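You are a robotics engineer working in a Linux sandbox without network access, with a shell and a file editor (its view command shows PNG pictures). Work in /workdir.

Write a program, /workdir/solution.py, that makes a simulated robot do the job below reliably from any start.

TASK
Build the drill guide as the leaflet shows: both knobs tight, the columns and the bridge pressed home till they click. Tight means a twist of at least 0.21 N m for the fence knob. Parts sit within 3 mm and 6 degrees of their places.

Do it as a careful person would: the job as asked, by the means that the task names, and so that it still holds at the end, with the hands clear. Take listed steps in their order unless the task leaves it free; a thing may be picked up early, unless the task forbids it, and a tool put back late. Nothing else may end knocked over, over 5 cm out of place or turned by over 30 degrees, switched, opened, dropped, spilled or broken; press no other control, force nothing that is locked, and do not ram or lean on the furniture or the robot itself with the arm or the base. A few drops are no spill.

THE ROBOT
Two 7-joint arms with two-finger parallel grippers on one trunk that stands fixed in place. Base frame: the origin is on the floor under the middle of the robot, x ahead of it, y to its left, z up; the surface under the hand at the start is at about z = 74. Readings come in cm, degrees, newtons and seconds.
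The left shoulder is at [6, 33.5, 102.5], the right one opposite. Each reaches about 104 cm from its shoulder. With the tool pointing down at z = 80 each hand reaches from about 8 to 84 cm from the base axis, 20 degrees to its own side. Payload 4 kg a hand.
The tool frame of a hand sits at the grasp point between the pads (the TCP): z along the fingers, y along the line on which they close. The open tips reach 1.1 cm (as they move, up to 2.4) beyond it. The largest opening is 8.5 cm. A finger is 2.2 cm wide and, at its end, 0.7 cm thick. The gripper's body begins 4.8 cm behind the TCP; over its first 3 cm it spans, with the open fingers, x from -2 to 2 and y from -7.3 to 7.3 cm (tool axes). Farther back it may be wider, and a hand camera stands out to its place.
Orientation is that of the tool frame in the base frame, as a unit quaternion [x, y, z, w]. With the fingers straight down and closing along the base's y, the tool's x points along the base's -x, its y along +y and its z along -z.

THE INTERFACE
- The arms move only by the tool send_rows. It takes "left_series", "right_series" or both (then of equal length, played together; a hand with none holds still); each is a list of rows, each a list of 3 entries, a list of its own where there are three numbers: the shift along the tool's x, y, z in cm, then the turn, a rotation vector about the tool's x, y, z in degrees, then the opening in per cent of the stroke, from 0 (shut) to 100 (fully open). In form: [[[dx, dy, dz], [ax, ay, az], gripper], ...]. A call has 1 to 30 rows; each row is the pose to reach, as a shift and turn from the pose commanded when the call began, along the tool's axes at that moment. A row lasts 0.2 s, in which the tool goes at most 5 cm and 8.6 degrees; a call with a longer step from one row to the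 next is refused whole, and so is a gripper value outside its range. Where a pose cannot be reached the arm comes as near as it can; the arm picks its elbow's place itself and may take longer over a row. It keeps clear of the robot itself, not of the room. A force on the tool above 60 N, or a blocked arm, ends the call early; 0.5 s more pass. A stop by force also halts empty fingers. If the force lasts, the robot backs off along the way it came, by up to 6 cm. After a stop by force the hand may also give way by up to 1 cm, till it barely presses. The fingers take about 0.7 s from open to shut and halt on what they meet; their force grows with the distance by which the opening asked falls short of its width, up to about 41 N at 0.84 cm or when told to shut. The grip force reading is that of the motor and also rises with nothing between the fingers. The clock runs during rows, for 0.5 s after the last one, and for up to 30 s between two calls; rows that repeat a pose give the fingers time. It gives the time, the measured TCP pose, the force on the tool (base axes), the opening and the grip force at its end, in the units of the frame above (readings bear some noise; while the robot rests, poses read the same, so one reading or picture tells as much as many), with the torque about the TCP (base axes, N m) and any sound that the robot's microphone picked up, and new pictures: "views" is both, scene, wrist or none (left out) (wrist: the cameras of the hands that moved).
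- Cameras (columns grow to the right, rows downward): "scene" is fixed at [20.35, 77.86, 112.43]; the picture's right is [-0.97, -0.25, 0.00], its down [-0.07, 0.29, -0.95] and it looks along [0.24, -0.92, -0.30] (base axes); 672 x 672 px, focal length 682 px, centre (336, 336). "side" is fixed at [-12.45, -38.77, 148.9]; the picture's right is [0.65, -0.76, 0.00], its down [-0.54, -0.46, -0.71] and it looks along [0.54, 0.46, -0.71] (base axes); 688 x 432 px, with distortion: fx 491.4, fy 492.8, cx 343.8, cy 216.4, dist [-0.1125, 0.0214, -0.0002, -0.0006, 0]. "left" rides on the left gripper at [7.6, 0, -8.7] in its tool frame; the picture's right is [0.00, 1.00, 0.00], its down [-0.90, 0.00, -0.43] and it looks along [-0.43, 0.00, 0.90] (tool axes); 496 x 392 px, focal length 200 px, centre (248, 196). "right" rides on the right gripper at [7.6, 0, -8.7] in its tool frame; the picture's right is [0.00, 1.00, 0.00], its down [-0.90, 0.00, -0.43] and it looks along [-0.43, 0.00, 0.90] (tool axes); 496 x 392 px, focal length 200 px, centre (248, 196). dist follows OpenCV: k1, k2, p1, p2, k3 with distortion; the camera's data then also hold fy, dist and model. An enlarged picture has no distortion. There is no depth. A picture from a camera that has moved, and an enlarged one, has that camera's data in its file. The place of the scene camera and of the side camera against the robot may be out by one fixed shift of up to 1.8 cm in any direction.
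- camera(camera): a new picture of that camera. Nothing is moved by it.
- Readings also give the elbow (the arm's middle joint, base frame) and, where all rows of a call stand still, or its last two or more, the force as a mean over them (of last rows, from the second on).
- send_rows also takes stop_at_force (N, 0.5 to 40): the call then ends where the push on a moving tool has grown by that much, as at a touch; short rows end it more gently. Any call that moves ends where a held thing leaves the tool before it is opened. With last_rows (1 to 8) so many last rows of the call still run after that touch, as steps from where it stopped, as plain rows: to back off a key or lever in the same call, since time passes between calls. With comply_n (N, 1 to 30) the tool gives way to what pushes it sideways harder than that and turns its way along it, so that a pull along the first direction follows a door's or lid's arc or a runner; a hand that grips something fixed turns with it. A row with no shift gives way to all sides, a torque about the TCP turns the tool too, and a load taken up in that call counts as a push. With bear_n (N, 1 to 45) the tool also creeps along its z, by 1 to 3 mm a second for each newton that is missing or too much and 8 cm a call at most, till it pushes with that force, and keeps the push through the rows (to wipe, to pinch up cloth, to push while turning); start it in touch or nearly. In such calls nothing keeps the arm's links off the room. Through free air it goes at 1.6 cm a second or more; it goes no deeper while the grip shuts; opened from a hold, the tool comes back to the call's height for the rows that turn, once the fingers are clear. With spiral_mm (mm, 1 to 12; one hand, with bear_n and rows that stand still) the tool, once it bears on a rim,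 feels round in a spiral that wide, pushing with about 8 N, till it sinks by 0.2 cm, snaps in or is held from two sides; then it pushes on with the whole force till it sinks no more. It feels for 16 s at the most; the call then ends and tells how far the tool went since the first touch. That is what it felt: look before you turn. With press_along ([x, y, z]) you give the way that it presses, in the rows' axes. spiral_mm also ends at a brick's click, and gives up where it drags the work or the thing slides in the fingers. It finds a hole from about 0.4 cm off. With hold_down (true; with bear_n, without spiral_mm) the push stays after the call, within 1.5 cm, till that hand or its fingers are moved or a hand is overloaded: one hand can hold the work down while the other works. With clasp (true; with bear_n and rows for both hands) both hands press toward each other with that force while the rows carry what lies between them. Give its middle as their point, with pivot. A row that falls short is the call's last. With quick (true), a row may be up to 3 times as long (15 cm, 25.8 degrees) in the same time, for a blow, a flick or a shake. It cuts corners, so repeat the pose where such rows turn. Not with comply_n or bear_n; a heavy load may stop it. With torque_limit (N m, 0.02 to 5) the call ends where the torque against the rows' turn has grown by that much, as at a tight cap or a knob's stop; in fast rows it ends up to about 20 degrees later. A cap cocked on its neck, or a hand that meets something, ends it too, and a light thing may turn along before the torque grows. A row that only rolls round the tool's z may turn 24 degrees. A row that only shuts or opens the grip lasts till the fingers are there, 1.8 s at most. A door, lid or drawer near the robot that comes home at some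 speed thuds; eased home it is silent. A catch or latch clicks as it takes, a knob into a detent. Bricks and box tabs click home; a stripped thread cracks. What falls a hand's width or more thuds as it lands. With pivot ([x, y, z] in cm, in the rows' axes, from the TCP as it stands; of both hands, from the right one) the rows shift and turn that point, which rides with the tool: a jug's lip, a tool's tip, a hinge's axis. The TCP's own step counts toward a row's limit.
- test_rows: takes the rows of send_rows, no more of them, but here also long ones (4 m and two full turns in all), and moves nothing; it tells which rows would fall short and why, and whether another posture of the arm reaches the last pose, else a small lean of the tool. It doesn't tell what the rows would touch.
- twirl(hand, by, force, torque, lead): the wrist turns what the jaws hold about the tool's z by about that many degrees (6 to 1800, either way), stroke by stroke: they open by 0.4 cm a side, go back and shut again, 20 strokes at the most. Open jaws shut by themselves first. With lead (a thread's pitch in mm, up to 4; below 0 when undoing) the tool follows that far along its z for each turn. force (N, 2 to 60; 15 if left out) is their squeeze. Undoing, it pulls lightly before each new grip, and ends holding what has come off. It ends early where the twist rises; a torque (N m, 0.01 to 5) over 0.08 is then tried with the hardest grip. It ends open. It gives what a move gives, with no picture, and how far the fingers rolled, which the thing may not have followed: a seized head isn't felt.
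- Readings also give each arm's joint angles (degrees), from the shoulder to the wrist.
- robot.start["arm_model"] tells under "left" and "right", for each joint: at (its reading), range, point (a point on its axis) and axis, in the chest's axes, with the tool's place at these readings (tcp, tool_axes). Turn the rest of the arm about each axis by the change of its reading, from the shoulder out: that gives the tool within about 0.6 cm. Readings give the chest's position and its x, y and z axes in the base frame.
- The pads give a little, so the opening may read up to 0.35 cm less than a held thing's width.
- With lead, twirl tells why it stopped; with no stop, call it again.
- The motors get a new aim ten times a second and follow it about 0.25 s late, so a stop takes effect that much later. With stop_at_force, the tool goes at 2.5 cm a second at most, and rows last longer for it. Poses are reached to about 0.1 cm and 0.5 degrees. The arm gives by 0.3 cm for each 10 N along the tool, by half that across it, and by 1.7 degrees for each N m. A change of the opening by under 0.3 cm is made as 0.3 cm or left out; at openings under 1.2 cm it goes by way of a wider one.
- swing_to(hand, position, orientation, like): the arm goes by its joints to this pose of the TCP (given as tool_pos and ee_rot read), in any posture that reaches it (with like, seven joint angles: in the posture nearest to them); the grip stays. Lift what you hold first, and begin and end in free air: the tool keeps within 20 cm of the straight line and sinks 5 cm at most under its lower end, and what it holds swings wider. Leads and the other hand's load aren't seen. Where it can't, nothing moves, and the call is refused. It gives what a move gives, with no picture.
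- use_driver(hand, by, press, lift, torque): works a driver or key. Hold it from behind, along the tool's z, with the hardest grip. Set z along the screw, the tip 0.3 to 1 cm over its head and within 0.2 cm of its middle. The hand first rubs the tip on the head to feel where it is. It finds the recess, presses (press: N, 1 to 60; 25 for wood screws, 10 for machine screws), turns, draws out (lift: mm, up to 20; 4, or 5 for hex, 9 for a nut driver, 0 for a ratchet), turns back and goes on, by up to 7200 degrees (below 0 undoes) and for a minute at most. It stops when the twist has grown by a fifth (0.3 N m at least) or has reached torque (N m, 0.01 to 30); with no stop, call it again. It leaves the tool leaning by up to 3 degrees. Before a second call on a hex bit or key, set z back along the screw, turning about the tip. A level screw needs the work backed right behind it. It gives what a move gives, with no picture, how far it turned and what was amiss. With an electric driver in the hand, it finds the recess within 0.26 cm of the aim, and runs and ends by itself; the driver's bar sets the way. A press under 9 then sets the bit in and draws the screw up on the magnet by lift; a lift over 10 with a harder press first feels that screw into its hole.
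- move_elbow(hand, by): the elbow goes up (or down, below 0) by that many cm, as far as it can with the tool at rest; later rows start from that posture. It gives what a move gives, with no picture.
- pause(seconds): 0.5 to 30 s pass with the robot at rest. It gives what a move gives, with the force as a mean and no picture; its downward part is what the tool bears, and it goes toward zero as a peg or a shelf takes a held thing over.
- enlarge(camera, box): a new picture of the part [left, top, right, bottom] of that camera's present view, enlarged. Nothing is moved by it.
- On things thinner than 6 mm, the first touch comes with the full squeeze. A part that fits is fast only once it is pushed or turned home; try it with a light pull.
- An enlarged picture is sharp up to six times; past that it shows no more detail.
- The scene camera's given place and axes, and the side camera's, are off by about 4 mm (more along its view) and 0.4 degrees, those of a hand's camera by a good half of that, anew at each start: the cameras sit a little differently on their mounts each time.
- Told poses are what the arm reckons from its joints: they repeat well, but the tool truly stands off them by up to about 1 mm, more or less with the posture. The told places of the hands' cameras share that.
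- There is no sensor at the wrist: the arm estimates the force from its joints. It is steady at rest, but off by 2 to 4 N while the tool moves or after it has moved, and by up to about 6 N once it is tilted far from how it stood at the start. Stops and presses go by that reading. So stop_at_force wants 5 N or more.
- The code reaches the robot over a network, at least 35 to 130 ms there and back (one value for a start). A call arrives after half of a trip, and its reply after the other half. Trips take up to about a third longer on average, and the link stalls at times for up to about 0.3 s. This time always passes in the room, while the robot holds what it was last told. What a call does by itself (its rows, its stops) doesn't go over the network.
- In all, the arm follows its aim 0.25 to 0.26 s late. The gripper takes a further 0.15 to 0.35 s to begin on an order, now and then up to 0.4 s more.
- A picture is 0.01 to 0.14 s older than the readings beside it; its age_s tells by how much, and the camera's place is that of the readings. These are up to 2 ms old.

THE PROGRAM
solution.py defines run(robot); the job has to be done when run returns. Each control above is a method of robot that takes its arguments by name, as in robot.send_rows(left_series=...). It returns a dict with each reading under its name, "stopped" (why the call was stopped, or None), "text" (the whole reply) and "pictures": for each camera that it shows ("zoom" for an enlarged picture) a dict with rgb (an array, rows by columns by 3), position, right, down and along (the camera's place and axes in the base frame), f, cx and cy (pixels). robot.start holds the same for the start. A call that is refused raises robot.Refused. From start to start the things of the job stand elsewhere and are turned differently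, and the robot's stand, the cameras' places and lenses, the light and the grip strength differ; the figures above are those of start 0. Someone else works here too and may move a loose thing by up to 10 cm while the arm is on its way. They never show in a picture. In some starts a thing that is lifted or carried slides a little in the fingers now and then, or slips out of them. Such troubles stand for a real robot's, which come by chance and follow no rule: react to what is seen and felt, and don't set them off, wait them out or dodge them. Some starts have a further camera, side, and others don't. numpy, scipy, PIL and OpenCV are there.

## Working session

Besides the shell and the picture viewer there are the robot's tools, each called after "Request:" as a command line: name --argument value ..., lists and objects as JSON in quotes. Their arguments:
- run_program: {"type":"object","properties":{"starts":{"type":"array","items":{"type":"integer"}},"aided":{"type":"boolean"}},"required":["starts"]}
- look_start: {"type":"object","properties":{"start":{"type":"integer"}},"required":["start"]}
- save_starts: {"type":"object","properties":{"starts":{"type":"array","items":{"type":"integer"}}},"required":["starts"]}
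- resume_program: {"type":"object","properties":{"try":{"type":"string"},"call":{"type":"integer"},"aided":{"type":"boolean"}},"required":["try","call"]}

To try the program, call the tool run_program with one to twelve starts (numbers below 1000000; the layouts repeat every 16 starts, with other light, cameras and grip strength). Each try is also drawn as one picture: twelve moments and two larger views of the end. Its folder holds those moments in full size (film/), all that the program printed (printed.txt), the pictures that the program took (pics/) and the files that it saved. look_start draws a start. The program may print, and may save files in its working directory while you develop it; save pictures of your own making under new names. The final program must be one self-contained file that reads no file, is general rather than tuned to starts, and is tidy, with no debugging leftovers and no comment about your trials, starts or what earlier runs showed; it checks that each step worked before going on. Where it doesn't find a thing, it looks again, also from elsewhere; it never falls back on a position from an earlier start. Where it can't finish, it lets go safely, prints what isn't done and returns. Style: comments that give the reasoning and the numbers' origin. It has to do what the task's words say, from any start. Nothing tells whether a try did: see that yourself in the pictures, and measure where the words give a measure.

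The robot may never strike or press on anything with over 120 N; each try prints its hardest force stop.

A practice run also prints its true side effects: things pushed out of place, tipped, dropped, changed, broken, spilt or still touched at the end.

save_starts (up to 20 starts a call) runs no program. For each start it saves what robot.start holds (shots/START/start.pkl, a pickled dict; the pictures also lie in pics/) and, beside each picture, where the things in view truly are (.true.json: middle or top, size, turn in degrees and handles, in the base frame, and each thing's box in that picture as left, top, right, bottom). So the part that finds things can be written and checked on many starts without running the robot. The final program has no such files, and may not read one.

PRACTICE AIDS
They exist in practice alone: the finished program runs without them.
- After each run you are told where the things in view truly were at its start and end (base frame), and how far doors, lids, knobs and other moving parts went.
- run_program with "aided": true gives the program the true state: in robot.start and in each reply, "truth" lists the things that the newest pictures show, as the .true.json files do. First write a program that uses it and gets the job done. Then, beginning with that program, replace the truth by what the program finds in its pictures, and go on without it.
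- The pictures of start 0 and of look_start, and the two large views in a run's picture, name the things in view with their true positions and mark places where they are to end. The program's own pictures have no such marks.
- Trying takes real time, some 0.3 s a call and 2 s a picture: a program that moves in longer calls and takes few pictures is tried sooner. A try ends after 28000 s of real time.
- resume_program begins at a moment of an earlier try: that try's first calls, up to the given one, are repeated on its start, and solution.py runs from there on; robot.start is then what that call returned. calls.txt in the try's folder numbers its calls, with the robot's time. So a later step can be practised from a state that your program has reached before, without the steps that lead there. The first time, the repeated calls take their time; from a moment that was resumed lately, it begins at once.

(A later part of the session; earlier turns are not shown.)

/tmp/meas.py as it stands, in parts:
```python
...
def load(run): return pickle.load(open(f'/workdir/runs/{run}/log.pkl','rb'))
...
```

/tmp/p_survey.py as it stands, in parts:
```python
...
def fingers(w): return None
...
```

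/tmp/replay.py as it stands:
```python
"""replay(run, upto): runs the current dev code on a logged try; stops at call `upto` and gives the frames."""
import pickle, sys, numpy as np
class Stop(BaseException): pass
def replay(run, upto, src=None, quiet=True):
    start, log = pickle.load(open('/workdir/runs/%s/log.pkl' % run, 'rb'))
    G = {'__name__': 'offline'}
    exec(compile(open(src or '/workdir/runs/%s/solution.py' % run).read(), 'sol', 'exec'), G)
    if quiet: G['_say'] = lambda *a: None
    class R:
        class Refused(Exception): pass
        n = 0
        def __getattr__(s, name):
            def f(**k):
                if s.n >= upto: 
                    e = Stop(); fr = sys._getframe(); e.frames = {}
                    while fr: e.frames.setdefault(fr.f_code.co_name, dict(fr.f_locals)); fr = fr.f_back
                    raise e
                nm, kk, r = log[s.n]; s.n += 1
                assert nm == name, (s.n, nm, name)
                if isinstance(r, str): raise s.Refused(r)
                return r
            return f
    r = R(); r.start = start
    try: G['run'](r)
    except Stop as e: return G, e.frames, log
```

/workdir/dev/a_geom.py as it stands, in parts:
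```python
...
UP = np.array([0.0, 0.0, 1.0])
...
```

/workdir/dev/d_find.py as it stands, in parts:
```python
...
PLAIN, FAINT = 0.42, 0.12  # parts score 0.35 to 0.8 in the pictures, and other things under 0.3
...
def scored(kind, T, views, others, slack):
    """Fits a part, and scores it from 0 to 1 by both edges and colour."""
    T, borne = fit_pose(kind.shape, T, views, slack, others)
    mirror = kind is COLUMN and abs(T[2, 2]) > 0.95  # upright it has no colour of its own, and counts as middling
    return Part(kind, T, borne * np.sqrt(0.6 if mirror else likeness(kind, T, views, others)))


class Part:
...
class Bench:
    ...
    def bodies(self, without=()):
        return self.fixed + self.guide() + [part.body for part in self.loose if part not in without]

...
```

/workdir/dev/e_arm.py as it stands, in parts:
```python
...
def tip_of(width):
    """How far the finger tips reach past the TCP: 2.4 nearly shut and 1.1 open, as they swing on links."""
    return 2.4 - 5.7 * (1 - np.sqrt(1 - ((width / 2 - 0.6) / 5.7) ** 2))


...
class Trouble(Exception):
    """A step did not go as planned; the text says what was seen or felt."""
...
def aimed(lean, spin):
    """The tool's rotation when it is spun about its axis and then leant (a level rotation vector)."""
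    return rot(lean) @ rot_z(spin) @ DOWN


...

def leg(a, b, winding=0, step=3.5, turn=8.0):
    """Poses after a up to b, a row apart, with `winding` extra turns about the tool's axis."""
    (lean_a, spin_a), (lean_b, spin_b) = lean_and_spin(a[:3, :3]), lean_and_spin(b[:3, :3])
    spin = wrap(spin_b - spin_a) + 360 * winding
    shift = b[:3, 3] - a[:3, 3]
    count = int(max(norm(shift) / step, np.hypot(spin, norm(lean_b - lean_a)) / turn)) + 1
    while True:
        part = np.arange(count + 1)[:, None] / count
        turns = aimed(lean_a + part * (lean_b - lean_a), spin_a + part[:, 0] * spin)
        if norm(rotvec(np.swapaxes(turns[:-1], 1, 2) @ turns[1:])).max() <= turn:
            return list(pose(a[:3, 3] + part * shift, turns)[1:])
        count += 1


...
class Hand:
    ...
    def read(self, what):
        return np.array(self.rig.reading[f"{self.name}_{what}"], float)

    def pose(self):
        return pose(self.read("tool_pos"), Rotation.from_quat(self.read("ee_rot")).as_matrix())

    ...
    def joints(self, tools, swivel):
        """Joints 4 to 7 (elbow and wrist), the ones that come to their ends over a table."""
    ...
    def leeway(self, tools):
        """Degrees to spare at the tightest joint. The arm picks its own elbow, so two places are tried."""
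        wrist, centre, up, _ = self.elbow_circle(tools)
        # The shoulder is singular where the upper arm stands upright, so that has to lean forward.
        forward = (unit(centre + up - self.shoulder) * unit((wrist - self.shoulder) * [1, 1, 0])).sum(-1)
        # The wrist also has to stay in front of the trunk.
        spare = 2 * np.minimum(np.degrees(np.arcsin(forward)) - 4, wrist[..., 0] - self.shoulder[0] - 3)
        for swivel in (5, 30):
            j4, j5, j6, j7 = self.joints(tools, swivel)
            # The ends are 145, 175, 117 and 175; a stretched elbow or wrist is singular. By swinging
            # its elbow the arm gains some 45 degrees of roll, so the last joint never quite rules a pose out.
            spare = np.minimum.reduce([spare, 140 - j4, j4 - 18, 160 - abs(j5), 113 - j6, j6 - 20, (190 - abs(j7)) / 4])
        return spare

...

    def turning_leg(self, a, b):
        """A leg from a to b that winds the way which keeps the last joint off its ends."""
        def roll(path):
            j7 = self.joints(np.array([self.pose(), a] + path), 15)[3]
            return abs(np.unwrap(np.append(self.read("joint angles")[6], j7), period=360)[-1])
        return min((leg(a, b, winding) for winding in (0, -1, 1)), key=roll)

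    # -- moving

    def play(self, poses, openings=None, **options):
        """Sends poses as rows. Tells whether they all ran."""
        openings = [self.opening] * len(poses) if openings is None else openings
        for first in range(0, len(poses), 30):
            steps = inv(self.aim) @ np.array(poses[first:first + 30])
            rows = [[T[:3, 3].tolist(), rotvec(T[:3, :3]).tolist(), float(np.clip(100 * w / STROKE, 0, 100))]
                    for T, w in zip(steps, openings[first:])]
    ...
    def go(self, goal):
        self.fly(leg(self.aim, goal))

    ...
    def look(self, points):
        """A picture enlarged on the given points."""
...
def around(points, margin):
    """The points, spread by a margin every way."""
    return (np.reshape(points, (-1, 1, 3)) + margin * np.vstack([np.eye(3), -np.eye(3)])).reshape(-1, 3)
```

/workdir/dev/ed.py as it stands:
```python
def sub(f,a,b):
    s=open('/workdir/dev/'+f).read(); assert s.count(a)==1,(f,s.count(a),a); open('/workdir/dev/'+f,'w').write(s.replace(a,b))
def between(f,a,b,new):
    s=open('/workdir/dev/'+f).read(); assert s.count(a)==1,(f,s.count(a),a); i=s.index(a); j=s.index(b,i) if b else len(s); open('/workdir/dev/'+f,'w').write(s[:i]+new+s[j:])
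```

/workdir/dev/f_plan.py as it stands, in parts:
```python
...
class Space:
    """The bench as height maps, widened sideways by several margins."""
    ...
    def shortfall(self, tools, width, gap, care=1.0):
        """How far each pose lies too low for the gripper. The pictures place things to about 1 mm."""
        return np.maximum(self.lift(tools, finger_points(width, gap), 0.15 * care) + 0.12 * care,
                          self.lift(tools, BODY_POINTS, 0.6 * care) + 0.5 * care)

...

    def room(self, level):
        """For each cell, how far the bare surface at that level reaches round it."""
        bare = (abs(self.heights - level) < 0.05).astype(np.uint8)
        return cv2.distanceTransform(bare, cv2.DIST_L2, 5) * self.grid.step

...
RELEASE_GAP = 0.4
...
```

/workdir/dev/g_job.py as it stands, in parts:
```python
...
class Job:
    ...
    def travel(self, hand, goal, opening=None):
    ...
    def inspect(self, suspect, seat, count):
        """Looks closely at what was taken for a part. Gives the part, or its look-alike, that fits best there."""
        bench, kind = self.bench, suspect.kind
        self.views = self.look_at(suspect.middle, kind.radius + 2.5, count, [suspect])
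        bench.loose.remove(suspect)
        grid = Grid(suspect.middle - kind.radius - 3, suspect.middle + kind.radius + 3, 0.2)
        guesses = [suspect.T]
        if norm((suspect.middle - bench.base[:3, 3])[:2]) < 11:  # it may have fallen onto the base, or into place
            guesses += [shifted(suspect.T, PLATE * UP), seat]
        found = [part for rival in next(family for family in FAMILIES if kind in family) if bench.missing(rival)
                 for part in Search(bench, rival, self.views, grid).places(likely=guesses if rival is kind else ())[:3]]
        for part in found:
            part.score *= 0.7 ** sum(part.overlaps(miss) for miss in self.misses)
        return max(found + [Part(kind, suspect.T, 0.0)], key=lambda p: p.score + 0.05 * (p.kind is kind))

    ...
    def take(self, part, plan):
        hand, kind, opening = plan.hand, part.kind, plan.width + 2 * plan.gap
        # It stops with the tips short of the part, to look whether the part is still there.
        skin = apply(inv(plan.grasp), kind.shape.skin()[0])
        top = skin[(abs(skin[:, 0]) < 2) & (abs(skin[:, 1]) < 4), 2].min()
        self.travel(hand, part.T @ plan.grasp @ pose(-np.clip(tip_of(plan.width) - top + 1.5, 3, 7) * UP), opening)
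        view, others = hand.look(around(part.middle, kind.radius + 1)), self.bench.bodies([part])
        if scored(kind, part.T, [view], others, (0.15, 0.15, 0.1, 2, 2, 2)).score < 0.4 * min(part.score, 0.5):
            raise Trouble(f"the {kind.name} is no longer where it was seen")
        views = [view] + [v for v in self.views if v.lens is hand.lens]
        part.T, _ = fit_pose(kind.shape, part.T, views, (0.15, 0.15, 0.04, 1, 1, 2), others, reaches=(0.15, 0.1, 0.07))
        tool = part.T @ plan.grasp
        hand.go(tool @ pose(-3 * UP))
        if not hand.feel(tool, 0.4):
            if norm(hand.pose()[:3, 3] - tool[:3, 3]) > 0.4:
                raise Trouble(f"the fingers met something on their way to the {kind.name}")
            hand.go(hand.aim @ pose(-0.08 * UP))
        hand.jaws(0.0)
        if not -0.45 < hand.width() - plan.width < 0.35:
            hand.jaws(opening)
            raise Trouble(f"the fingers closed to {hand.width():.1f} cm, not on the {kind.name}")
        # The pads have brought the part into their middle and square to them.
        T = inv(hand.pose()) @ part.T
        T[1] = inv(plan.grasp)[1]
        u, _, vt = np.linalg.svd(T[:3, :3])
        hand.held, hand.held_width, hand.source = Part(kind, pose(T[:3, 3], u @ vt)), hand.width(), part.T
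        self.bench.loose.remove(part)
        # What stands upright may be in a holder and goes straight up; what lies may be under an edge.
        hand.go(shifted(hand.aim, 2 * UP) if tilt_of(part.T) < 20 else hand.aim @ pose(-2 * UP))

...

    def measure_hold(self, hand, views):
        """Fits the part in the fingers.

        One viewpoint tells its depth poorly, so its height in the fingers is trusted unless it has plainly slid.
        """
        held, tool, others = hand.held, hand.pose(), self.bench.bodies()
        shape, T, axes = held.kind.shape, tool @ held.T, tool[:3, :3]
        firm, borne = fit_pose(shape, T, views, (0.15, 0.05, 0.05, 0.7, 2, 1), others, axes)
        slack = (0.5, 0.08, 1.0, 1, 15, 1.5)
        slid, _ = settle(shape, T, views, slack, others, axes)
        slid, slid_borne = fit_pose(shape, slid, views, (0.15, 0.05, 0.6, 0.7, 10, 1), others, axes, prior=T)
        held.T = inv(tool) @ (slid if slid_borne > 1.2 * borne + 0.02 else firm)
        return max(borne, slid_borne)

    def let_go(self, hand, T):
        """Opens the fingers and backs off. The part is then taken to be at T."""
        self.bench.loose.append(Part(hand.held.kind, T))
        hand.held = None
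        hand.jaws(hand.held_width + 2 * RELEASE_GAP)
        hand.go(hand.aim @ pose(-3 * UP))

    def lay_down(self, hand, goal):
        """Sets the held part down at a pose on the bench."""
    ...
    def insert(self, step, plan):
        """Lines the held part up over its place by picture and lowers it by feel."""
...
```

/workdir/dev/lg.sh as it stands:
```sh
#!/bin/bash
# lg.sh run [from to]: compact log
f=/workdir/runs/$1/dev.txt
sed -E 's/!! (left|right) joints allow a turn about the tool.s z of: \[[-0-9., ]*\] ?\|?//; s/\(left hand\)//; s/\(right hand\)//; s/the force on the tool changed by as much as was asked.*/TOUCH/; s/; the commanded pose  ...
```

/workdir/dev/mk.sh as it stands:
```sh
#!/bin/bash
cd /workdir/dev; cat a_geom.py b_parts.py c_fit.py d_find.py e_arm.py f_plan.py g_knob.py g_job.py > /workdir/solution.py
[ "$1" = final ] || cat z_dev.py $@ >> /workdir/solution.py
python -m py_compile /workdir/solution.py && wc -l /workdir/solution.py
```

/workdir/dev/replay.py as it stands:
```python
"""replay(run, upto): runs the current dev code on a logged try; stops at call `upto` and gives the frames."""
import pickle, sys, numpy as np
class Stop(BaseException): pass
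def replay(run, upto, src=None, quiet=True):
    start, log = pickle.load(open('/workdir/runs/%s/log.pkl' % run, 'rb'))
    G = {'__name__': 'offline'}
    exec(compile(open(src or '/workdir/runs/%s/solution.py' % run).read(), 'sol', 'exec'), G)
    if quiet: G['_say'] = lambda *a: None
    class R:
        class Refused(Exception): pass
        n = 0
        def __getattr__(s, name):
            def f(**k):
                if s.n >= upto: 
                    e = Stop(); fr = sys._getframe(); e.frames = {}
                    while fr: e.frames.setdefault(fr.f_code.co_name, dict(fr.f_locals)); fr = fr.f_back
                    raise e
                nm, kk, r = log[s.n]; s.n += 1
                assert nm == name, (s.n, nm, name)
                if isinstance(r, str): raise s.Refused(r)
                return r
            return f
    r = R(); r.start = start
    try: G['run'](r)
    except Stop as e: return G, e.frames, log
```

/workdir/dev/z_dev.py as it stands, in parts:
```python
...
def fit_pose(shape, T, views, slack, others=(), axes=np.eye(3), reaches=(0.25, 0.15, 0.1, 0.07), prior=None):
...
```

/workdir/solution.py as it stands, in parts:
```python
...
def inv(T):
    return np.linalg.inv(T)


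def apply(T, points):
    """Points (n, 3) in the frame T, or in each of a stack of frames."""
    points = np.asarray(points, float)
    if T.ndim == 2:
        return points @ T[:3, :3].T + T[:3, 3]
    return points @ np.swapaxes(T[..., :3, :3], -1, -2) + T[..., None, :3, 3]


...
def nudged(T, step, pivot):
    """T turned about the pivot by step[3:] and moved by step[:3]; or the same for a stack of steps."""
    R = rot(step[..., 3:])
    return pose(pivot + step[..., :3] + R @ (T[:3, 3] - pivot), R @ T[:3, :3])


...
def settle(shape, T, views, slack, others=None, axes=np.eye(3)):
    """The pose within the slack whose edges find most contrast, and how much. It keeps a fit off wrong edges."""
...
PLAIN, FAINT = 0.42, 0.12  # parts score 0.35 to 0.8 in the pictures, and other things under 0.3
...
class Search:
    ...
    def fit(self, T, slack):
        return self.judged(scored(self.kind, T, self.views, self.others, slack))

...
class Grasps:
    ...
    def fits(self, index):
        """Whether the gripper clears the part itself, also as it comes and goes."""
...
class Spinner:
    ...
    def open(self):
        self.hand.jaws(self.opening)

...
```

View /tmp/v.png

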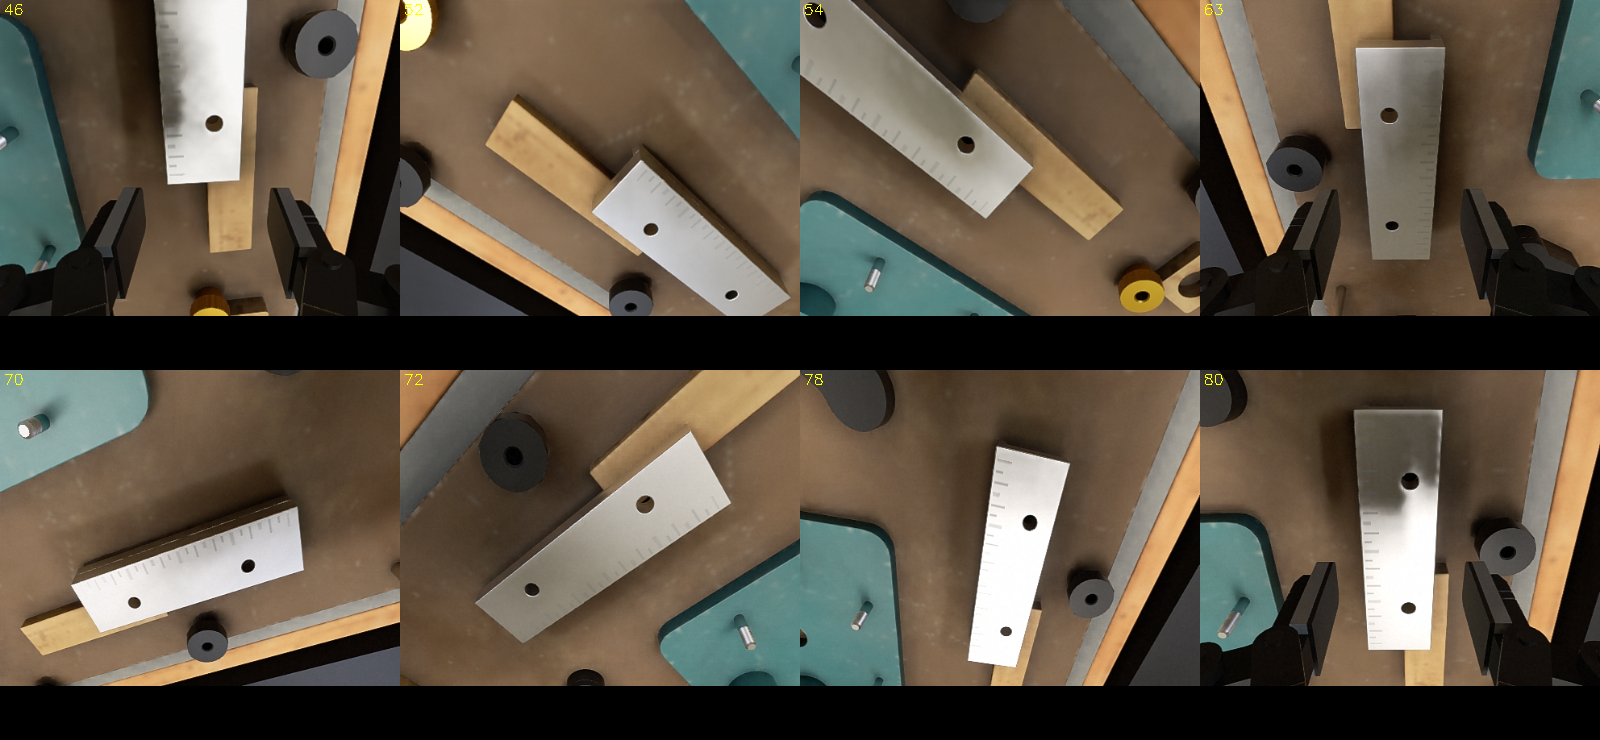

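```bash
cd /workdir/dev; rm -rf bak2; mkdir bak2; cp [a-g]_*.py bak2/; cat > /tmp/e.py <<'E'
import sys; sys.path.insert(0,'/workdir/dev')
from ed import *
sub('e_arm.py','''def leg(a, b, winding=0, step=3.5, turn=8.0):
    """Poses after a up to b, a row apart, with `winding` extra turns about the tool's axis."""''',
'''def leg(a, b, winding=0, bow=1, step=3.5, turn=8.0):
    """Poses after a up to b, a row apart.

    winding: extra turns about the tool's axis. With a bow over 1, the tool stands more upright midway.
    """''')
sub('e_arm.py','''aimed(lean_a + part * (lean_b - lean_a), spin_a + part[:, 0] * spin)''','''aimed((1 - part) ** bow * lean_a + part ** bow * lean_b, spin_a + part[:, 0] * spin)''')
sub('e_arm.py','''            # The ends are 145, 175, 117 and 175; a stretched elbow or wrist is singular. By swinging
            # its elbow the arm gains some 45 degrees of roll, so the last joint never quite rules a pose out.
            spare = np.minimum.reduce([spare, 140 - j4, j4 - 18, 160 - abs(j5), 113 - j6, j6 - 20, (190 - abs(j7)) / 4])
''','''            # The ends are 145, 175, 117 and 175. A stretched elbow or wrist is singular, and a wrist that is bent
            # upward nearly stretches on its way there. By swinging its elbow the arm gains some 45 degrees of roll,
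            # so the last joint never quite rules a pose out.
            bent = j6 * np.sin(np.radians(np.maximum(abs(j5), 90)))
            spare = np.minimum.reduce([spare, 140 - j4, j4 - 18, 113 - j6, bent - 20, (190 - abs(j7)) / 4])
''')
between('e_arm.py','    def turning_leg(','    # -- moving','''    def turning_leg(self, a, b):
        """A leg from a to b that winds and bows so as to keep the joints off their ends and the wrist bent."""
        def strain(path):
            j7 = self.joints(np.array([self.pose(), a] + path), 15)[3]
            roll = abs(np.unwrap(np.append(self.read("joint angles")[6], j7), period=360)[-1])
            return roll + 10 * max(3 - self.leeway(np.array(path)).min(), 0) + len(path) / 10
        return min((leg(a, b, winding, bow) for winding in (0, -1, 1) for bow in (1, 3)), key=strain)

''')
sub('f_plan.py','''    def room(self, level):''','''    def backed_off(self, tool, width, gap, least=3.0):
        """The tool drawn back along its axis till the way straight up is free: a part may overhang the fingers."""
        tools = tool @ pose(-np.outer(np.arange(least, 12, 0.5), UP))
        return tools[(self.shortfall(tools, width, gap, 0.5) <= 0).argmax()]

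    def room(self, level):''')
sub('g_job.py','''        self.travel(hand, part.T @ plan.grasp @ pose(-np.clip(tip_of(plan.width) - top + 1.5, 3, 7) * UP), opening)
        view, others = hand.look(around(part.middle, kind.radius + 1)), self.bench.bodies([part])
        if scored(kind, part.T, [view], others, (0.15, 0.15, 0.1, 2, 2, 2)).score < 0.4 * min(part.score, 0.5):
            raise Trouble(f"the {kind.name} is no longer where it was seen")
''','''        short = np.clip(tip_of(plan.width) - top + 1.5, 3, 7)
        self.travel(hand, Space(self.bench).backed_off(part.T @ plan.grasp, plan.width, plan.gap, short), opening)
        view, others = hand.look(around(part.middle, kind.radius + 1)), self.bench.bodies([part])
        # Either its edges or its colour may tell: metal looks dull from some sides, and a coil has no clean edge.
        slack = (0.15, 0.15, 0.1, 2, 2, 2)
        if (fit_pose(kind.shape, part.T, [view], slack, others)[1] < 0.5
                and scored(kind, part.T, [view], others, slack).score < 0.4 * min(part.score, 0.5)):
            raise Trouble(f"the {kind.name} is no longer where it was seen")
''')
sub('g_job.py','''        hand.go(hand.aim @ pose(-3 * UP))

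    def lay_down''','''        hand.go(Space(self.bench).backed_off(hand.aim, hand.held_width, RELEASE_GAP))

    def lay_down''')
sub('g_job.py','max(found + [Part(kind, suspect.T, 0.0)]','max(found + [Part(kind, suspect.T, FAINT)]')
E
python /tmp/e.py; grep -n "leg(" [a-g]_*.py | grep -v "^e_arm.py.*def "; grep -h "fit measure_hold" ../runs/02[4-8]*/dev.txt | awk '{for(i=1;i<=NF;i++) if($i=="support") print int($(i+1)*20)/20}' | sort | uniq -c; grep -h "fit measure_hold" ../runs/02[4-8]*/dev.txt | wc -l
```

```text
e_arm.py:205:        return min((leg(a, b, winding, bow) for winding in (0, -1, 1) for bow in (1, 3)), key=strain)
e_arm.py:236:            self.play(leg(self.aim, poses[-1]) + poses[-1:])
e_arm.py:252:        self.play(leg(self.aim, pose(self.aim[:3, 3] + 10 * UP, aimed([0, 0, 0], spin))))
e_arm.py:255:        self.fly(leg(self.aim, goal))
e_arm.py:264:            arrived = self.play(leg(self.aim, goal, step=step, turn=2.0), stop_at_force=force)
f_plan.py:56:    level = np.array([hand.aim] + hand.turning_leg(hand.aim, goal))
f_plan.py:60:    poses = leg(hand.aim, level[0]) if level[0, 2, 3] > hand.aim[2, 3] + 0.05 else []
f_plan.py:63:        poses += leg(a, b, step=4.5, turn=8.3) if not near(a, b, 0.01, 0.1) else []
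g_job.py:305:        hand.play([hand.aim] * 3 + leg(hand.aim, shifted(hand.aim, shift), step=0.4), bear_n=7,
g_job.py:393:            hand.play(leg(hand.aim, shifted(hand.aim, 0.8 * UP)))
      2 0.15
      8 0.2
     21 0.25
     12 0.3
      6 0.35
      7 0.4
      1 0.45
     25 0.5
     93 0.55
     74 0.6
     78 0.65
     95 0.7
     36 0.75
     22 0.8
480
```

```bash
cd /workdir/dev; for f in ../runs/02[4-8]*/dev.txt; do awk -v f=$(basename $(dirname $f)) '/>> do /{k=$5" "$6} /plan_for/{p=$11" "$12" "$13" "$14" "$15} /fit measure_hold/{for(i=1;i<=NF;i++) if($i=="support" && $(i+1)<0.45) {if($1!=last) print f,$1,k,p,$(i+1),$(NF-5),$(NF-4),$(NF-3),$(NF-2),$NF; last=$1}}' $f; done
```

```text
026_start50 664 spring  3.3 lean 4 7 held 0.42 [ 0.03 0.14 -0.18] 0/3
026_start53 114 knob  0.0 lean 0 0 held 0.37 [ 0.02 0.03 -0.02] 0/0
026_start53 119 knob  0.0 lean 0 0 held 0.27 [ 0.02 0.11 -0.01] 21/0
026_start56 535 carriage  0.0 lean 0 0 held 0.35 ERR [-0. 0.02 -0.27] 1/0
027_start59 136 fence  0.0 lean 17 7 held 0.42 [ 0.11 -0. 0.04] 0/3
027_start59 231 column  0.0 lean 15 15 held 0.38 [ 0.01 -0.02 0.06] 1/0
027_start62 101 bush  0.4 lean 5 30 held 0.29 [ 0.14 0.35 -0.95] 0/145
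028_start67 637 carriage  0.0 lean 15 68 held 0.20 ERR [-0.24 -0.43 0.21] 1/13
028_start68 572 carriage  0.0 lean 0 0 held 0.20 ERR [-0.1 0.66 0.01] 1/1
028_start70 460 spring  0.0 lean 52 40 held 0.22 ERR [-0.01 0. -1.34] 180/1
028_start70 471 spring  0.0 lean 52 40 held 0.44 ERR [-0.54 -0.23 -1.99] 180/4
028_start74 414 column  0.0 lean 16 75 held 0.25 [ 0.01 3.32 -0.87] 1/149
028_start74 822 spring  0.0 lean 26 7 held 0.44 ERR [-0.24 -0.14 0.06] 90/99
028_start74 970 depth stop 0.0 lean 2 16 held 0.23 ERR [-1.12 4.31 -0.28] 84/91
028_start74 1078 depth stop 0.5 lean 18 75 held 0.23 ERR [-0.2 0.08 -4.32] 0/173
028_start74 1085 depth stop 0.5 lean 18 75 held 0.25 [ 0.09 0.12 -4.38] 1/177
028_start74 1092 depth stop 0.5 lean 18 75 held 0.26 [ 0.01 0.07 -4.34] 1/176
028_start74 1099 depth stop 0.5 lean 18 75 held 0.25 ERR [-0. 0.09 -4.46] 0/176
028_start74 1106 depth stop 0.5 lean 18 75 held 0.24 [ 0.05 -0.01 -4.39] 0/176
028_start74 1110 depth stop 0.5 lean 18 75 held 0.21 ERR [-0.91 4.63 -0.07] 92/91
028_start75 525 spring  0.0 lean 17 75 held 0.32 [ 0.03 -0.02 -0.59] 0/1
028_start75 583 carriage  0.0 lean 30 60 held 0.27 ERR [-0.69 0. -0.47] 0/17
028_start75 589 carriage  0.0 lean 30 60 held 0.27 ERR [-0.72 -0.06 -0.46] 0/18
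028_start75 596 carriage  0.0 lean 30 60 held 0.29 ERR [-0.72 -0.02 -0.44] 0/17
028_start75 602 carriage  0.0 lean 30 60 held 0.30 ERR [-0.7 -0.04 -0.49] 0/18
028_start75 608 carriage  0.0 lean 30 60 held 0.32 ERR [-0.75 -0.03 -0.48] 0/19
028_start75 614 carriage  0.0 lean 30 60 held 0.31 ERR [-0.65 -0.03 -0.46] 0/19
028_start75 620 carriage  0.0 lean 30 60 held 0.29 ERR [-0.65 -0.09 -0.43] 0/19
028_start75 626 carriage  0.0 lean 30 60 held 0.29 [-0.67 -0.1 -0.4 ] 0/20
028_start75 633 carriage  0.0 lean 30 60 held 0.25 [ 0.42 -0.08 0.69] 90/109
028_start75 796 depth stop 0.0 lean 15 13 held 0.39 ERR [-0.23 0.56 0.96] 84/62
```

```bash
cd /workdir/dev; ./lg.sh 028_start67 620 700 | cut -c1-170 | grep -v "play_of\|measure_guide" | head -70;  ./lg.sh 026_start53 108 135 | cut -c1-170 | grep -v "play_of\|measure_guide"
```

```text
 621 1076.3 . l 22 [-2.62 18.61 16.73] F [-0.2, -1.8, 0.2] Mz 0.15 w 2.96 0.1 [5, 18, -31, 117, 34, 36, 119] 
 623 1081.4 . l 30 [-2.91 18.38 16.69] F [-1.9, -1.4, 1.2] Mz 0.15 w 2.96 0.0 [21, 21, 10, 107, -25, 51, -45] 
 624 1088.0 . l 5 [-2.96 18.28 16.67] F [-1.0, -0.1, 1.8] Mz 0.14 w 2.96 0.1 [23, 23, 16, 106, -29, 55, -70] 
 625 1089.6 inspect carriage [-3.06 18.71 2.92] tilt 75 yaw -86 score 0.49 ERR [ 0.11 -0.05 0.05] tilt 75/75 from [-3.04 18.68 3. ] 0.50 
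 625 1089.6 plan_for left False cost 6.1 gap 0.80 drop 0.0 lean 15 68 held [3.35 0.25 0.78] goal [-6.88 15.54 -0.05] 0 (10s)
 626 1089.6 . l 30 [-2.49 16.33 10.89] F [-2.2, 0.4, -0.1] Mz 0.08 w 5.24 0.1 [8, 28, -28, 113, 31, 35, 98] 
 627 1107.2 . l 11 [-2.37 15.76 8.78] F [-2.7, -2.3, 0.8] Mz 0.13 w 5.24 0.1 [7, 34, -38, 114, 55, 41, 144] 
 628 1110.0 scored take 1 0.56 shift [-0. -0.05 -0.05] turn 0.3 ERR [ 0.1 -0.11 0.01] tilt 76/75
 628 1110.0 fit take 4 shift [-0. -0.01 -0. ] turn [-0.1 0. 0.01] support 0.49 ERR [ 0.1 -0.06 0.05] tilt 75/75
 629 1110.0 . l 2 [-1.87 15.88 6.96] F [-2.7, -1.9, 1.6] Mz 0.13 w 5.24 0.2 [8, 37, -36, 115, 58, 39, 141] 
 630 1111.1 . l 8 {'saf': 6.0} [-1.17 16. 4.09] F [-2.3, -2.0, 1.1] Mz 0.23 w 5.24 0.0 [10, 40, -33, 115, 63, 35, 137] 
 631 1113.3 . l 1 [-1.16 15.98 4.09] F [-2.2, -2.4, 1.0] Mz 0.22 w 3.61 30.6 [10, 40, -33, 115, 63, 35, 137] 
 632 1115.1 . l 2 [-1.69 15.89 6.06] F [-1.6, -2.3, -4.7] Mz 0.16 w 3.61 31.3 [9, 38, -35, 115, 60, 37, 140] 
 632 1116.1 >> lay_down
 633 1116.1 . l 30 [-6.23 14.46 13.07] F [-2.0, -1.6, -3.1] Mz -0.05 w 3.61 30.5 [75, 45, 18, 100, 36, 67, -72] 
 634 1122.7 . l 11 [-7.66 13.96 9.03] F [-1.4, -2.8, -3.8] Mz 0.08 w 3.61 30.9 [89, 65, 37, 93, 22, 69, -134] 
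 635 1125.5 . l 0 {'hand': 'left', 'by': 25} [-7.66 13.97 9.05] F [-1.3, -4.0, -3.9] Mz 0.12 w 3.61 30.4 [77, 60, 15, 93, 38, 77, -149] !! left hand out of reach, approac
 636 1127.1 . l 2 [-7.67 13.96 9.03] F [-1.2, -3.9, -3.9] Mz 0.1 w 3.61 30.6 [77, 60, 16, 93, 38, 77, -149] 
 637 1128.1 fit measure_hold 1 shift [0.02 0. 0.01] turn [0.11 0.63 0.02] support 0.20 ERR [-0.24 -0.43 0.21] tilt 1/13
 637 1128.1 fit measure_hold 1 shift [ 0.11 -0.01 0.71] turn [ 0.27 -12.73 -0.1 ] support 0.66 ERR [ 0.02 0.05 -0.12] tilt 13/13
 638 1128.1 . l 3 [-7.82 13.7 9.04] F [-2.2, -4.0, -3.6] Mz 0.17 w 3.61 31.2 [80, 69, 18, 88, 39, 85, -151] 
 639 1129.4 . l 19 {'saf': 6.0} [-7.8 13.77 4.73] F [-1.4, -2.0, -1.8] Mz 0.02 w 3.61 30.3 [80, 74, 18, 85, 38, 83, -153] stopped in row 17 : TOUCH
 640 1133.5 . l 5 {'saf': 6.0} [-7.79 13.8 4.64] F [-1.3, -3.5, 0.7] Mz 0.12 w 3.61 31.1 [80, 74, 18, 85, 38, 83, -153] stopped in row 3 : TOUCH
 641 1134.6 . l 1 [-7.78 13.8 4.63] F [-1.9, -3.0, 1.5] Mz 0.02 w 4.45 0.0 [80, 74, 18, 86, 38, 83, -153] 
 642 1135.8 . l 2 [-9.27 11.2 5.03] F [-2.0, -4.6, -4.2] Mz 0.05 w 4.45 0.1 [82, 75, 17, 81, 36, 88, -151] 
 643 1136.8 . l 19 [-6.33 15.05 21.49] F [-0.6, -1.8, -0.1] Mz 0.16 w 4.45 0.0 [38, 9, 17, 115, -19, 43, -129] heard: thud
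 644 1141.5 . l 2 [-6.19 15.37 21.6 ] F [-1.3, -0.7, 0.8] Mz 0.14 w 4.45 0.0 [37, 9, 17, 115, -21, 43, -125] 
 646 1142.5 . l 22 [-6.65 15.93 21.54] F [-2.3, -0.2, 1.1] Mz -0.02 w 4.45 0.0 [25, 30, -10, 83, 6, 84, 2] 
 647 1147.5 inspect carriage [-9.04 15.88 2.91] tilt 76 yaw -165 score 0.54 ERR [-0.03 -0.07 0.04] tilt 76/75 from [-6.39 15.71 7.83] 1.00 
 648 1147.5 . l 5 [-9.22 16.19 16.61] F [-2.5, -1.4, 0.8] Mz -0.04 w 4.45 0.1 [27, 30, -14, 95, 13, 73, 13] 
 650 1151.6 . l 22 [-8.97 15.55 16.7 ] F [0.1, -0.3, 0.3] Mz 0.1 w 4.45 0.2 [29, 13, 11, 120, -29, 40, -96] 
 652 1156.7 . l 30 [-8.78 16.01 16.66] F [-2.4, -2.0, 0.8] Mz 0.15 w 4.45 0.1 [21, 15, -24, 119, 30, 41, 63] 
 653 1163.4 . l 5 [-8.75 16.02 16.67] F [-1.2, -0.1, 0.3] Mz 0.02 w 4.45 0.2 [20, 17, -29, 118, 37, 45, 85] 
 654 1165.0 inspect carriage [-9.03 15.88 2.88] tilt 75 yaw -164 score 0.53 ERR [-0.01 -0.06 0.01] tilt 75/75 from [-9.04 15.88 2.91] 0.54 
 654 1165.0 plan_for left False cost 5.2 gap 0.80 drop 0.0 lean 15 60 held [3.94 0.31 0.07] goal [-6.19 15.55 -0.05] 0 (13s)
 655 1165.0 . l 30 [-10.37 13.89 9.04] F [-1.2, -0.8, 0.7] Mz 0.04 w 5.24 0.2 [30, 29, 9, 114, -27, 44, -60] 
 656 1184.7 scored take 1 0.57 shift [-0.04 0.01 -0. ] turn 0.3 ERR [-0.05 -0.06 0.01] tilt 75/75
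 656 1184.7 fit take 4 shift [-0.01 0. 0. ] turn [-0.01 0.01 -0.02] support 0.53 ERR [-0.02 -0.06 0.01] tilt 75/75
 657 1184.7 . l 2 [-10.77 13.46 6.95] F [-2.3, 0.0, 1.7] Mz 0.14 w 5.24 0.0 [30, 31, 8, 115, -29, 41, -58] 
 658 1186.0 . l 8 {'saf': 6.0} [-11.22 12.78 4.01] F [-1.3, -0.2, 1.4] Mz 0.14 w 5.24 0.1 [29, 35, 6, 116, -31, 36, -56] 
 659 1188.1 . l 1 [-11.22 12.78 4.03] F [-0.7, -0.2, 1.3] Mz 0.13 w 3.57 30.6 [29, 35, 6, 116, -31, 36, -56] 
 660 1190.0 . l 2 [-10.85 13.22 5.98] F [-1.2, -0.2, -2.6] Mz -0.06 w 3.57 30.6 [29, 32, 7, 116, -30, 39, -57] 
 660 1191.0 >> lay_down
 661 1191.0 . l 29 [-4.86 16.88 8.55] F [-0.2, 0.4, -2.6] Mz 0.01 w 3.57 30.9 [-23, 70, -46, 81, -4, 77, 124] 
 662 1197.5 fit measure_hold 1 shift [0.12 0.03 0.09] turn [-0.24 -0.43 -0.07] support 0.65 ERR [ 0.05 -0.04 -0.12] tilt 1/1
 662 1197.5 fit measure_hold 1 shift [0.12 0.03 0.11] turn [-0.27 -0.29 -0.11] support 0.66 ERR [ 0.04 -0.05 -0.14] tilt 0/1
 663 1197.5 . l 2 [-4.77 16.93 8.58] F [0.2, 0.3, -2.8] Mz -0.05 w 3.57 30.9 [-23, 70, -46, 81, -4, 77, 124] 
 664 1198.7 . l 18 {'saf': 6.0} [-4.77 16.95 3.4 ] F [-0.4, 0.4, -2.0] Mz 0.06 w 3.57 30.8 [-22, 75, -44, 79, -2, 74, 127] 
 665 1202.9 . l 1 [-4.75 16.94 3.39] F [-0.7, 0.4, 2.0] Mz 0.11 w 4.41 0.1 [-22, 75, -44, 79, -2, 74, 127] 
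 666 1204.0 . l 2 [-2.88 18.82 4.86] F [-1.1, 0.5, -0.3] Mz 0.16 w 4.41 0.1 [-23, 75, -44, 75, -2, 79, 127] 
 667 1205.0 . l 17 [-6.24 15.5 20.54] F [-1.4, -1.7, 0.0] Mz 0.19 w 4.41 0.0 [-15, 16, -58, 117, 32, 40, 137] 
 669 1209.2 . l 22 [-6.85 15.86 20.6 ] F [-2.3, -0.5, 0.1] Mz 0.0 w 4.41 0.0 [22, 31, -15, 85, 9, 82, 0] 
 670 1214.2 inspect carriage [-6.49 15.68 6.84] tilt 0 yaw 30 score 0.58 ERR [ 0.01 0.08 -0.06] tilt 0/0 from [-6.55 15.64 6.85] 1.00 
 670 1214.2 plan_for left True cost 0.0 gap 0.80 drop 0.0 lean 0 0 held [-0.32 0.16 0.18] goal [ 1.39 -0.06 5.61] 0 
 671 1214.2 . l 5 [-6.18 15.66 14.06] F [-0.2, -0.1, 1.9] Mz 0.1 w 5.81 0.0 [16, 25, -18, 106, 10, 49, 0] 
 672 1216.5 scored take 1 0.61 shift [-0.01 0.03 -0.01] turn 0.3 ERR [-0. 0.1 -0.06] tilt 0/0
 672 1216.5 fit take 3 shift [-0.01 0.01 -0. ] turn [-0.2 0.15 0.03] support 0.55 ERR [ 0. 0.09 -0.06] tilt 0/0
 673 1216.5 . l 3 [-6.2 15.6 10.04] F [-2.1, -0.6, 0.4] Mz 0.18 w 5.81 0.0 [17, 29, -17, 109, 12, 42, -1] 
 674 1217.8 . l 8 {'saf': 6.0} [-6.15 15.63 7.09] F [-3.5, -0.6, 0.0] Mz 0.08 w 5.81 0.1 [18, 32, -16, 111, 13, 37, -2] 
 675 1220.0 . l 1 [-6.15 15.66 7.08] F [-3.6, -0.4, -0.2] Mz 0.09 w 4.14 31.2 [18, 32, -15, 111, 13, 37, -2] 
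 676 1221.9 . l 2 [-6.13 15.65 9.07] F [-2.4, -0.6, -4.9] Mz -0.04 w 4.14 30.5 [17, 30, -16, 110, 12, 40, -1] 
 677 1222.8 . l 14 [ 1.37 -0.04 21.18] F [-2.2, 0.1, -4.3] Mz 0.06 w 4.14 30.4 [27, 39, -24, 67, 16, 75, 19] 
 679 1226.2 fit measure_hold 2 shift [0.02 0.01 0.01] turn [-0.1 -0.17 0. ] support 0.62 ERR [ 0.02 0.01 -0.08] tilt 0/0
 679 1226.2 fit measure_hold 2 shift [0.02 0.01 0.02] turn [-0.08 -0.19 0.01] support 0.62 ERR [ 0.02 0.02 -0.09] tilt 0/0
 680 1226.2 . l 2 [ 1.43 -0.02 20.41] F [-0.8, 0.3, -3.7] Mz 0.0 w 4.14 30.6 [27, 39, -24, 69, 16, 73, 18] 
 681 1227.8 . l 7 {'saf': 6.0} [ 1.42 0.01 19.31] F [-1.8, -1.8, -3.2] Mz 0.21 w 4.14 30.3 [27, 40, -24, 70, 16, 72, 18] 
 682 1229.8 . l 17 {'saf': 6} [ 1.45 -0. 12.79] F [-2.4, -1.1, 0.1] Mz 0.2 w 4.14 30.1 [27, 44, -22, 75, 17, 63, 17] 
 683 1233.8 . l 1 [ 1.46 -0. 12.8 ] F [-2.3, -1.0, 2.2] Mz 0.17 w 5.02 0.0 [27, 44, -22, 75, 17, 63, 17] 
 684 1235.0 . l 2 [ 1.44 0.03 15.75] F [-1.1, -0.2, 0.4] Mz 0.0 w 5.02 0.1 [27, 42, -23, 73, 16, 67, 17] 
 685 1235.9 . l 6 [ 0.49 1.32 24.3 ] F [-3.2, -0.3, -0.4] Mz -0.07 w 5.02 0.1 [38, 49, -10, 42, 12, 105, 14] 
 108 227.5 . l 2 [12.7 0.22 5.95] F [0.2, 0.6, -1.0] Mz -0.08 w 4.4 0.0 [20, 63, -34, 53, 32, 71, -37] 
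 109 228.6 . l 8 {'saf': 6.0} [12.67 0.21 2.95] F [-1.1, -0.1, -0.2] Mz -0.1 w 4.4 0.0 [20, 65, -35, 54, 35, 68, -38] 
 110 230.7 . l 1 [12.68 0.19 2.96] F [-1.2, 0.0, -0.2] Mz -0.09 w 2.75 34.6 [20, 65, -35, 54, 35, 68, -38] 
 111 232.1 . l 2 [12.69 0.22 4.92] F [-1.1, -0.6, -0.2] Mz -0.18 w 2.75 34.8 [20, 64, -35, 53, 34, 70, -37] 
 112 233.1 . l 18 [-4.32 -3.48 8.02] F [-0.3, -1.6, -0.5] Mz -0.11 w 2.75 34.2 [18, 58, -58, 81, 50, 68, 36] 
 114 237.3 fit measure_hold 2 shift [-0.03 0.05 0. ] turn [ 0.05 -0.17 0. ] support 0.37 ERR [ 0.02 0.03 -0.02] tilt 0/0
 114 237.3 fit measure_hold 2 shift [-0. 0. 0.04] turn [ 0.02 -18.49 0.01] support 0.18 ERR [ 0.08 0.04 -0.05] tilt 18/0
 115 237.3 . l 2 [-4.34 -3.54 7.25] F [0.3, 1.4, -0.3] Mz 0.02 w 2.75 34.8 [18, 58, -57, 82, 51, 67, 36] 
 116 238.6 . l 7 {'saf': 6.0} [-4.31 -3.53 6.64] F [1.3, -0.7, 1.4] Mz 0.03 w 2.75 34.6 [18, 59, -57, 82, 51, 66, 36] stopped in row 7 : TOUCH
 117 240.7 . l 2 [-4.34 -3.54 8.02] F [-0.6, 0.5, -2.1] Mz -0.21 w 2.75 34.4 [18, 57, -57, 81, 50, 68, 36] 
 119 241.6 fit measure_hold 2 shift [-0.01 0.06 0.01] turn [0.08 0.06 0.01] support 0.53 ERR [-0.05 0.1 -0.02] tilt 0/0
 119 241.6 fit measure_hold 2 shift [0.04 0.01 0. ] turn [ -0.02 -20.68 -0.01] support 0.27 ERR [ 0.02 0.11 -0.01] tilt 21/0
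 120 241.6 . l 2 [-4.28 -3.47 7.25] F [-0.6, -0.5, -1.0] Mz -0.14 w 2.75 35.0 [17, 58, -57, 82, 50, 66, 36] 
 121 242.9 . l 7 {'saf': 6.0} [-4.24 -3.48 6.26] F [0.3, -0.1, -0.5] Mz -0.09 w 2.75 35.0 [18, 59, -56, 82, 51, 65, 36] 
 122 244.9 . l 1 {'saf': 6} [-4.26 -3.43 5.95] F [2.3, 0.5, 1.9] Mz -0.1 w 2.75 34.7 [18, 59, -56, 83, 51, 65, 36] 
 123 245.7 . l 1 [-4.28 -3.45 5.89] F [0.4, -0.5, 1.6] Mz -0.1 w 3.55 0.0 [18, 59, -56, 83, 51, 65, 36] 
 124 246.8 . l 2 [-4.24 -3.46 8.89] F [1.6, 1.0, -1.6] Mz -0.24 w 3.55 0.1 [17, 56, -58, 81, 49, 68, 37] 
 125 247.8 . l 6 [-3.97 -1.19 13.56] F [-0.4, -1.7, 0.6] Mz -0.19 w 3.55 0.1 [30, 55, -48, 67, 46, 89, 21] 
 126 249.7 scored sits 1 0.63 shift [-0. 0.04 -0.04] turn 1.0 ERR [-0.07 0.03 0.01] tilt 1/0
 126 249.7 sits knob True 
 126 249.7 >> tighten knob
 127 249.7 . l 18 [-2.58 53.16 26.59] F [-1.3, -2.1, -1.4] Mz -0.01 w 3.55 0.0 [-64, 30, -63, 89, 27, 77, 67] 
 128 254.1 . l 2 [-2.45 53.03 26.82] F [-1.3, -1.1, -1.1] Mz -0.13 w 3.55 0.1 [-63, 30, -63, 88, 27, 78, 67] 
 129 255.1 . r 18 [-4.5 -3.56 8.54] F [0.7, -0.1, -0.3] Mz -0.05 w 3.65 0.1 [5, 45, -49, 100, 41, 54, 118] 
 130 259.3 . r 8 {'saf': 6.0} [-4.45 -3.57 5.5 ] F [-1.3, 0.8, -0.7] Mz 0.02 w 3.65 0.1 [6, 47, -47, 101, 44, 51, 116] 
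 131 261.4 . r 1 [-4.46 -3.55 5.49] F [-1.4, 1.0, -0.7] Mz -0.01 w 3.65 0.1 [6, 47, -47, 101, 44, 51, 116] 
 132 262.2 . r 1 [-4.45 -3.57 5.51] F [-1.4, 0.3, -0.2] Mz 0.0 w 2.88 35.0 [6, 47, -47, 101, 44, 51, 116] 
 133 263.4 . r 2 [-4.45 -3.57 5.51] F [-3.1, -1.0, 8.1] Mz 0.0 w 2.88 34.7 [6, 47, -47, 101, 44, 51, 116] 
 134 264.3 . r 12 {'torque_limit': 0.28} [-4.36 -3.62 5.47] F [0.5, -3.4, 7.2] Mz 0.03 w 2.88 34.5 [71, 49, 58, 104, -51, 56, -59] 
 135 268.3 . r 1 [-4.36 -3.62 5.48] F [0.7, -0.4, -1.0] Mz 0.01 w 3.65 0.0 [71, 49, 58, 104, -51, 56, -59] 
```

```bash
cd /workdir/dev; export OMP_NUM_THREADS=1; cat > /tmp/e.py <<'E'
import sys; sys.path.insert(0,'/workdir/dev')
from ed import *
sub('g_job.py','''        slack = (0.5, 0.08, 1.0, 1, 15, 1.5)
        slid, _ = settle(shape, T, views, slack, others, axes)
        slid, slid_borne = fit_pose(shape, slid, views, (0.15, 0.05, 0.6, 0.7, 10, 1), others, axes, prior=T)
        held.T = inv(tool) @ (slid if slid_borne > 1.2 * borne + 0.02 else firm)
        return max(borne, slid_borne)
''','''        fits = [(firm, 1.2 * borne + 0.02)]
        for turn in (0,) if borne > PLAIN else (0, -16, 16):  # it may also have swung about the middle of the pads
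            swung = nudged(T, np.append(0 * UP, turn * axes[:, 1]), apply(tool, UP))
            slid, _ = settle(shape, swung, views, (0.5, 0.08, 1.0, 1, 15, 1.5), others, axes)
            fits.append(fit_pose(shape, slid, views, (0.15, 0.05, 0.6, 0.7, 10, 1), others, axes, prior=swung))
        held.T = inv(tool) @ max(fits, key=lambda fit: fit[1])[0]
        return max([borne] + [fit[1] for fit in fits[1:]])
''')
E
python /tmp/e.py; ./mk.sh; cat > t47.py <<'E'
# measure_hold of the current code on logged moments
import sys
from replay import *
run, calls = sys.argv[1], [int(a) for a in sys.argv[2].split(',')]
start, log = pickle.load(open('/workdir/runs/%s/log.pkl' % run, 'rb'))
G = {'__name__': 'offline'}; exec(compile(open('/workdir/runs/%s/solution.py' % run).read(), 'sol', 'exec'), G)
say = G['_say']; G['_say'] = lambda *a: None
src = open('g_job.py').read(); a = src.index('    def measure_hold'); b = src.index('    def let_go')
import textwrap; exec(textwrap.dedent(src[a:b]), G); new = G['measure_hold']; old = G['Job'].measure_hold
def hook(job, hand, views):
    if G['_S']['n'] in calls:
        T = hand.held.T.copy(); G['_say'] = say; r = new(job, hand, views); G['_say'] = lambda *a: None
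        print('->', r, G['_true'](hand.held.kind, hand.pose() @ hand.held.T), flush=True); hand.held.T = T
        if G['_S']['n'] == calls[-1]: sys.exit()
    return old(job, hand, views)
G['Job'].measure_hold = hook
class R:
    class Refused(Exception): pass
    n = 0
    def __getattr__(s, name):
        def f(**k):
            nm, kk, r = log[s.n]; s.n += 1
            if isinstance(r, str): raise s.Refused(r)
            return r
        return f
r = R(); r.start = start; G['run'](r)
E
(timeout 560 python t47.py 028_start75 525,583,589 > /tmp/a.txt 2>&1 &) ; timeout 560 python t47.py 028_start68 572 > /tmp/b.txt 2>&1; sleep 20; cut -c1-200 /tmp/a.txt /tmp/b.txt
```

```text
2400 /workdir/solution.py
column: the column has left the fingers
spring seat: the spring seat has left the fingers
spring seat: the spring seat has left the fingers
spring: the spring has left the fingers
spring: the spring has left the fingers
 525  945.9    fit measure_hold 2 shift [-0.06  0.03 -0.  ] turn [-0.  -0.1  0. ] support 0.32 ERR [ 0.03 -0.02 -0.59] tilt 0/1
 525  945.9    fit measure_hold 2 shift [-0.23 -0.02 -0.91] turn [ 0.01  7.96 -0.11] support 0.28 ERR [-0.79  0.15 -0.19] tilt 8/1
 525  945.9    fit measure_hold 2 shift [-0.2   0.03 -0.99] turn [-0.1  -1.97  0.32] support 0.55 ERR [-0.41  0.09  0.15] tilt 18/1
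 525  945.9    fit measure_hold 2 shift [-0.11  0.02  0.23] turn [ 0.03 13.05  0.25] support 0.33 ERR [-0.26  0.05 -0.81] tilt 29/1
-> 0.5452711259767432 ERR [-0.41  0.09  0.15] tilt 18/1
carriage: the carriage has left the fingers
 583 1088.5    fit measure_hold 2 shift [0.04 0.01 0.  ] turn [-0.08 -0.14  0.37] support 0.27 ERR [-0.69  0.   -0.47] tilt 0/17
 583 1088.5    fit measure_hold 2 shift [-0.13  0.   -0.34] turn [-0.12 -3.03  0.43] support 0.28 ERR [-0.88 -0.   -0.19] tilt 3/17
 583 1088.5    fit measure_hold 2 shift [-0.    0.02 -0.14] turn [-0.25  1.85  0.57] support 0.31 ERR [-1.23  0.02 -0.37] tilt 14/17
 583 1088.5    fit measure_hold 2 shift [-0.13 -0.01 -0.26] turn [-0.06 -8.5   0.17] support 0.27 ERR [-0.38 -0.02 -0.41] tilt 7/17
-> 0.308732659765443 ERR [-0.69  0.   -0.47] tilt 0/17
 589 1095.4    fit measure_hold 2 shift [ 0.07  0.   -0.  ] turn [-0.04  0.07  0.16] support 0.27 ERR [-0.72 -0.06 -0.46] tilt 0/18
 589 1095.4    fit measure_hold 2 shift [0.04 0.02 0.26] turn [ 0.14  1.57 -0.21] support 0.30 ERR [-0.49 -0.05 -0.54] tilt 2/18
 589 1095.4    fit measure_hold 2 shift [-0.02  0.   -0.2 ] turn [ 0.03  0.84 -0.07] support 0.30 ERR [-1.26 -0.05 -0.29] tilt 15/18
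 589 1095.4    fit measure_hold 2 shift [-0.29  0.   -0.55] turn [ 0.26  2.14 -1.27] support 0.35 ERR [-0.63 -0.07  0.07] tilt 18/18
-> 0.3495467131883829 ERR [-0.63 -0.07  0.07] tilt 18/18
fence: the fence has left the fingers
bush: the bush has left the fingers
knob: the knob has left the fingers
knob: the knob has left the fingers
column: the column has left the fingers
column: the column has left the fingers
column: the column doesn't go in
spring seat: the spring seat has left the fingers
spring seat: the spring seat has left the fingers
spring: the spring has left the fingers
 572 1029.5    fit measure_hold 2 shift [ 0.08 -0.03  0.01] turn [-0.07 -0.62 -0.67] support 0.20 ERR [-0.1   0.66  0.01] tilt 1/1
 572 1029.5    fit measure_hold 2 shift [0.52 0.02 0.07] turn [ 0.07  0.09 -1.34] support 0.53 ERR [ 0.01  0.22 -0.05] tilt 0/1
 572 1029.5    fit measure_hold 2 shift [0.56 0.02 0.11] turn [ 0.23 16.26 -1.42] support 0.56 ERR [ 0.01  0.21 -0.05] tilt 0/1
 572 1029.5    fit measure_hold 2 shift [0.49 0.02 0.03] turn [ -0.07 -15.78  -1.43] support 0.54 ERR [ 0.01  0.21 -0.06] tilt 0/1
-> 0.5561787277846695 ERR [ 0.01  0.21 -0.05] tilt 0/1
```

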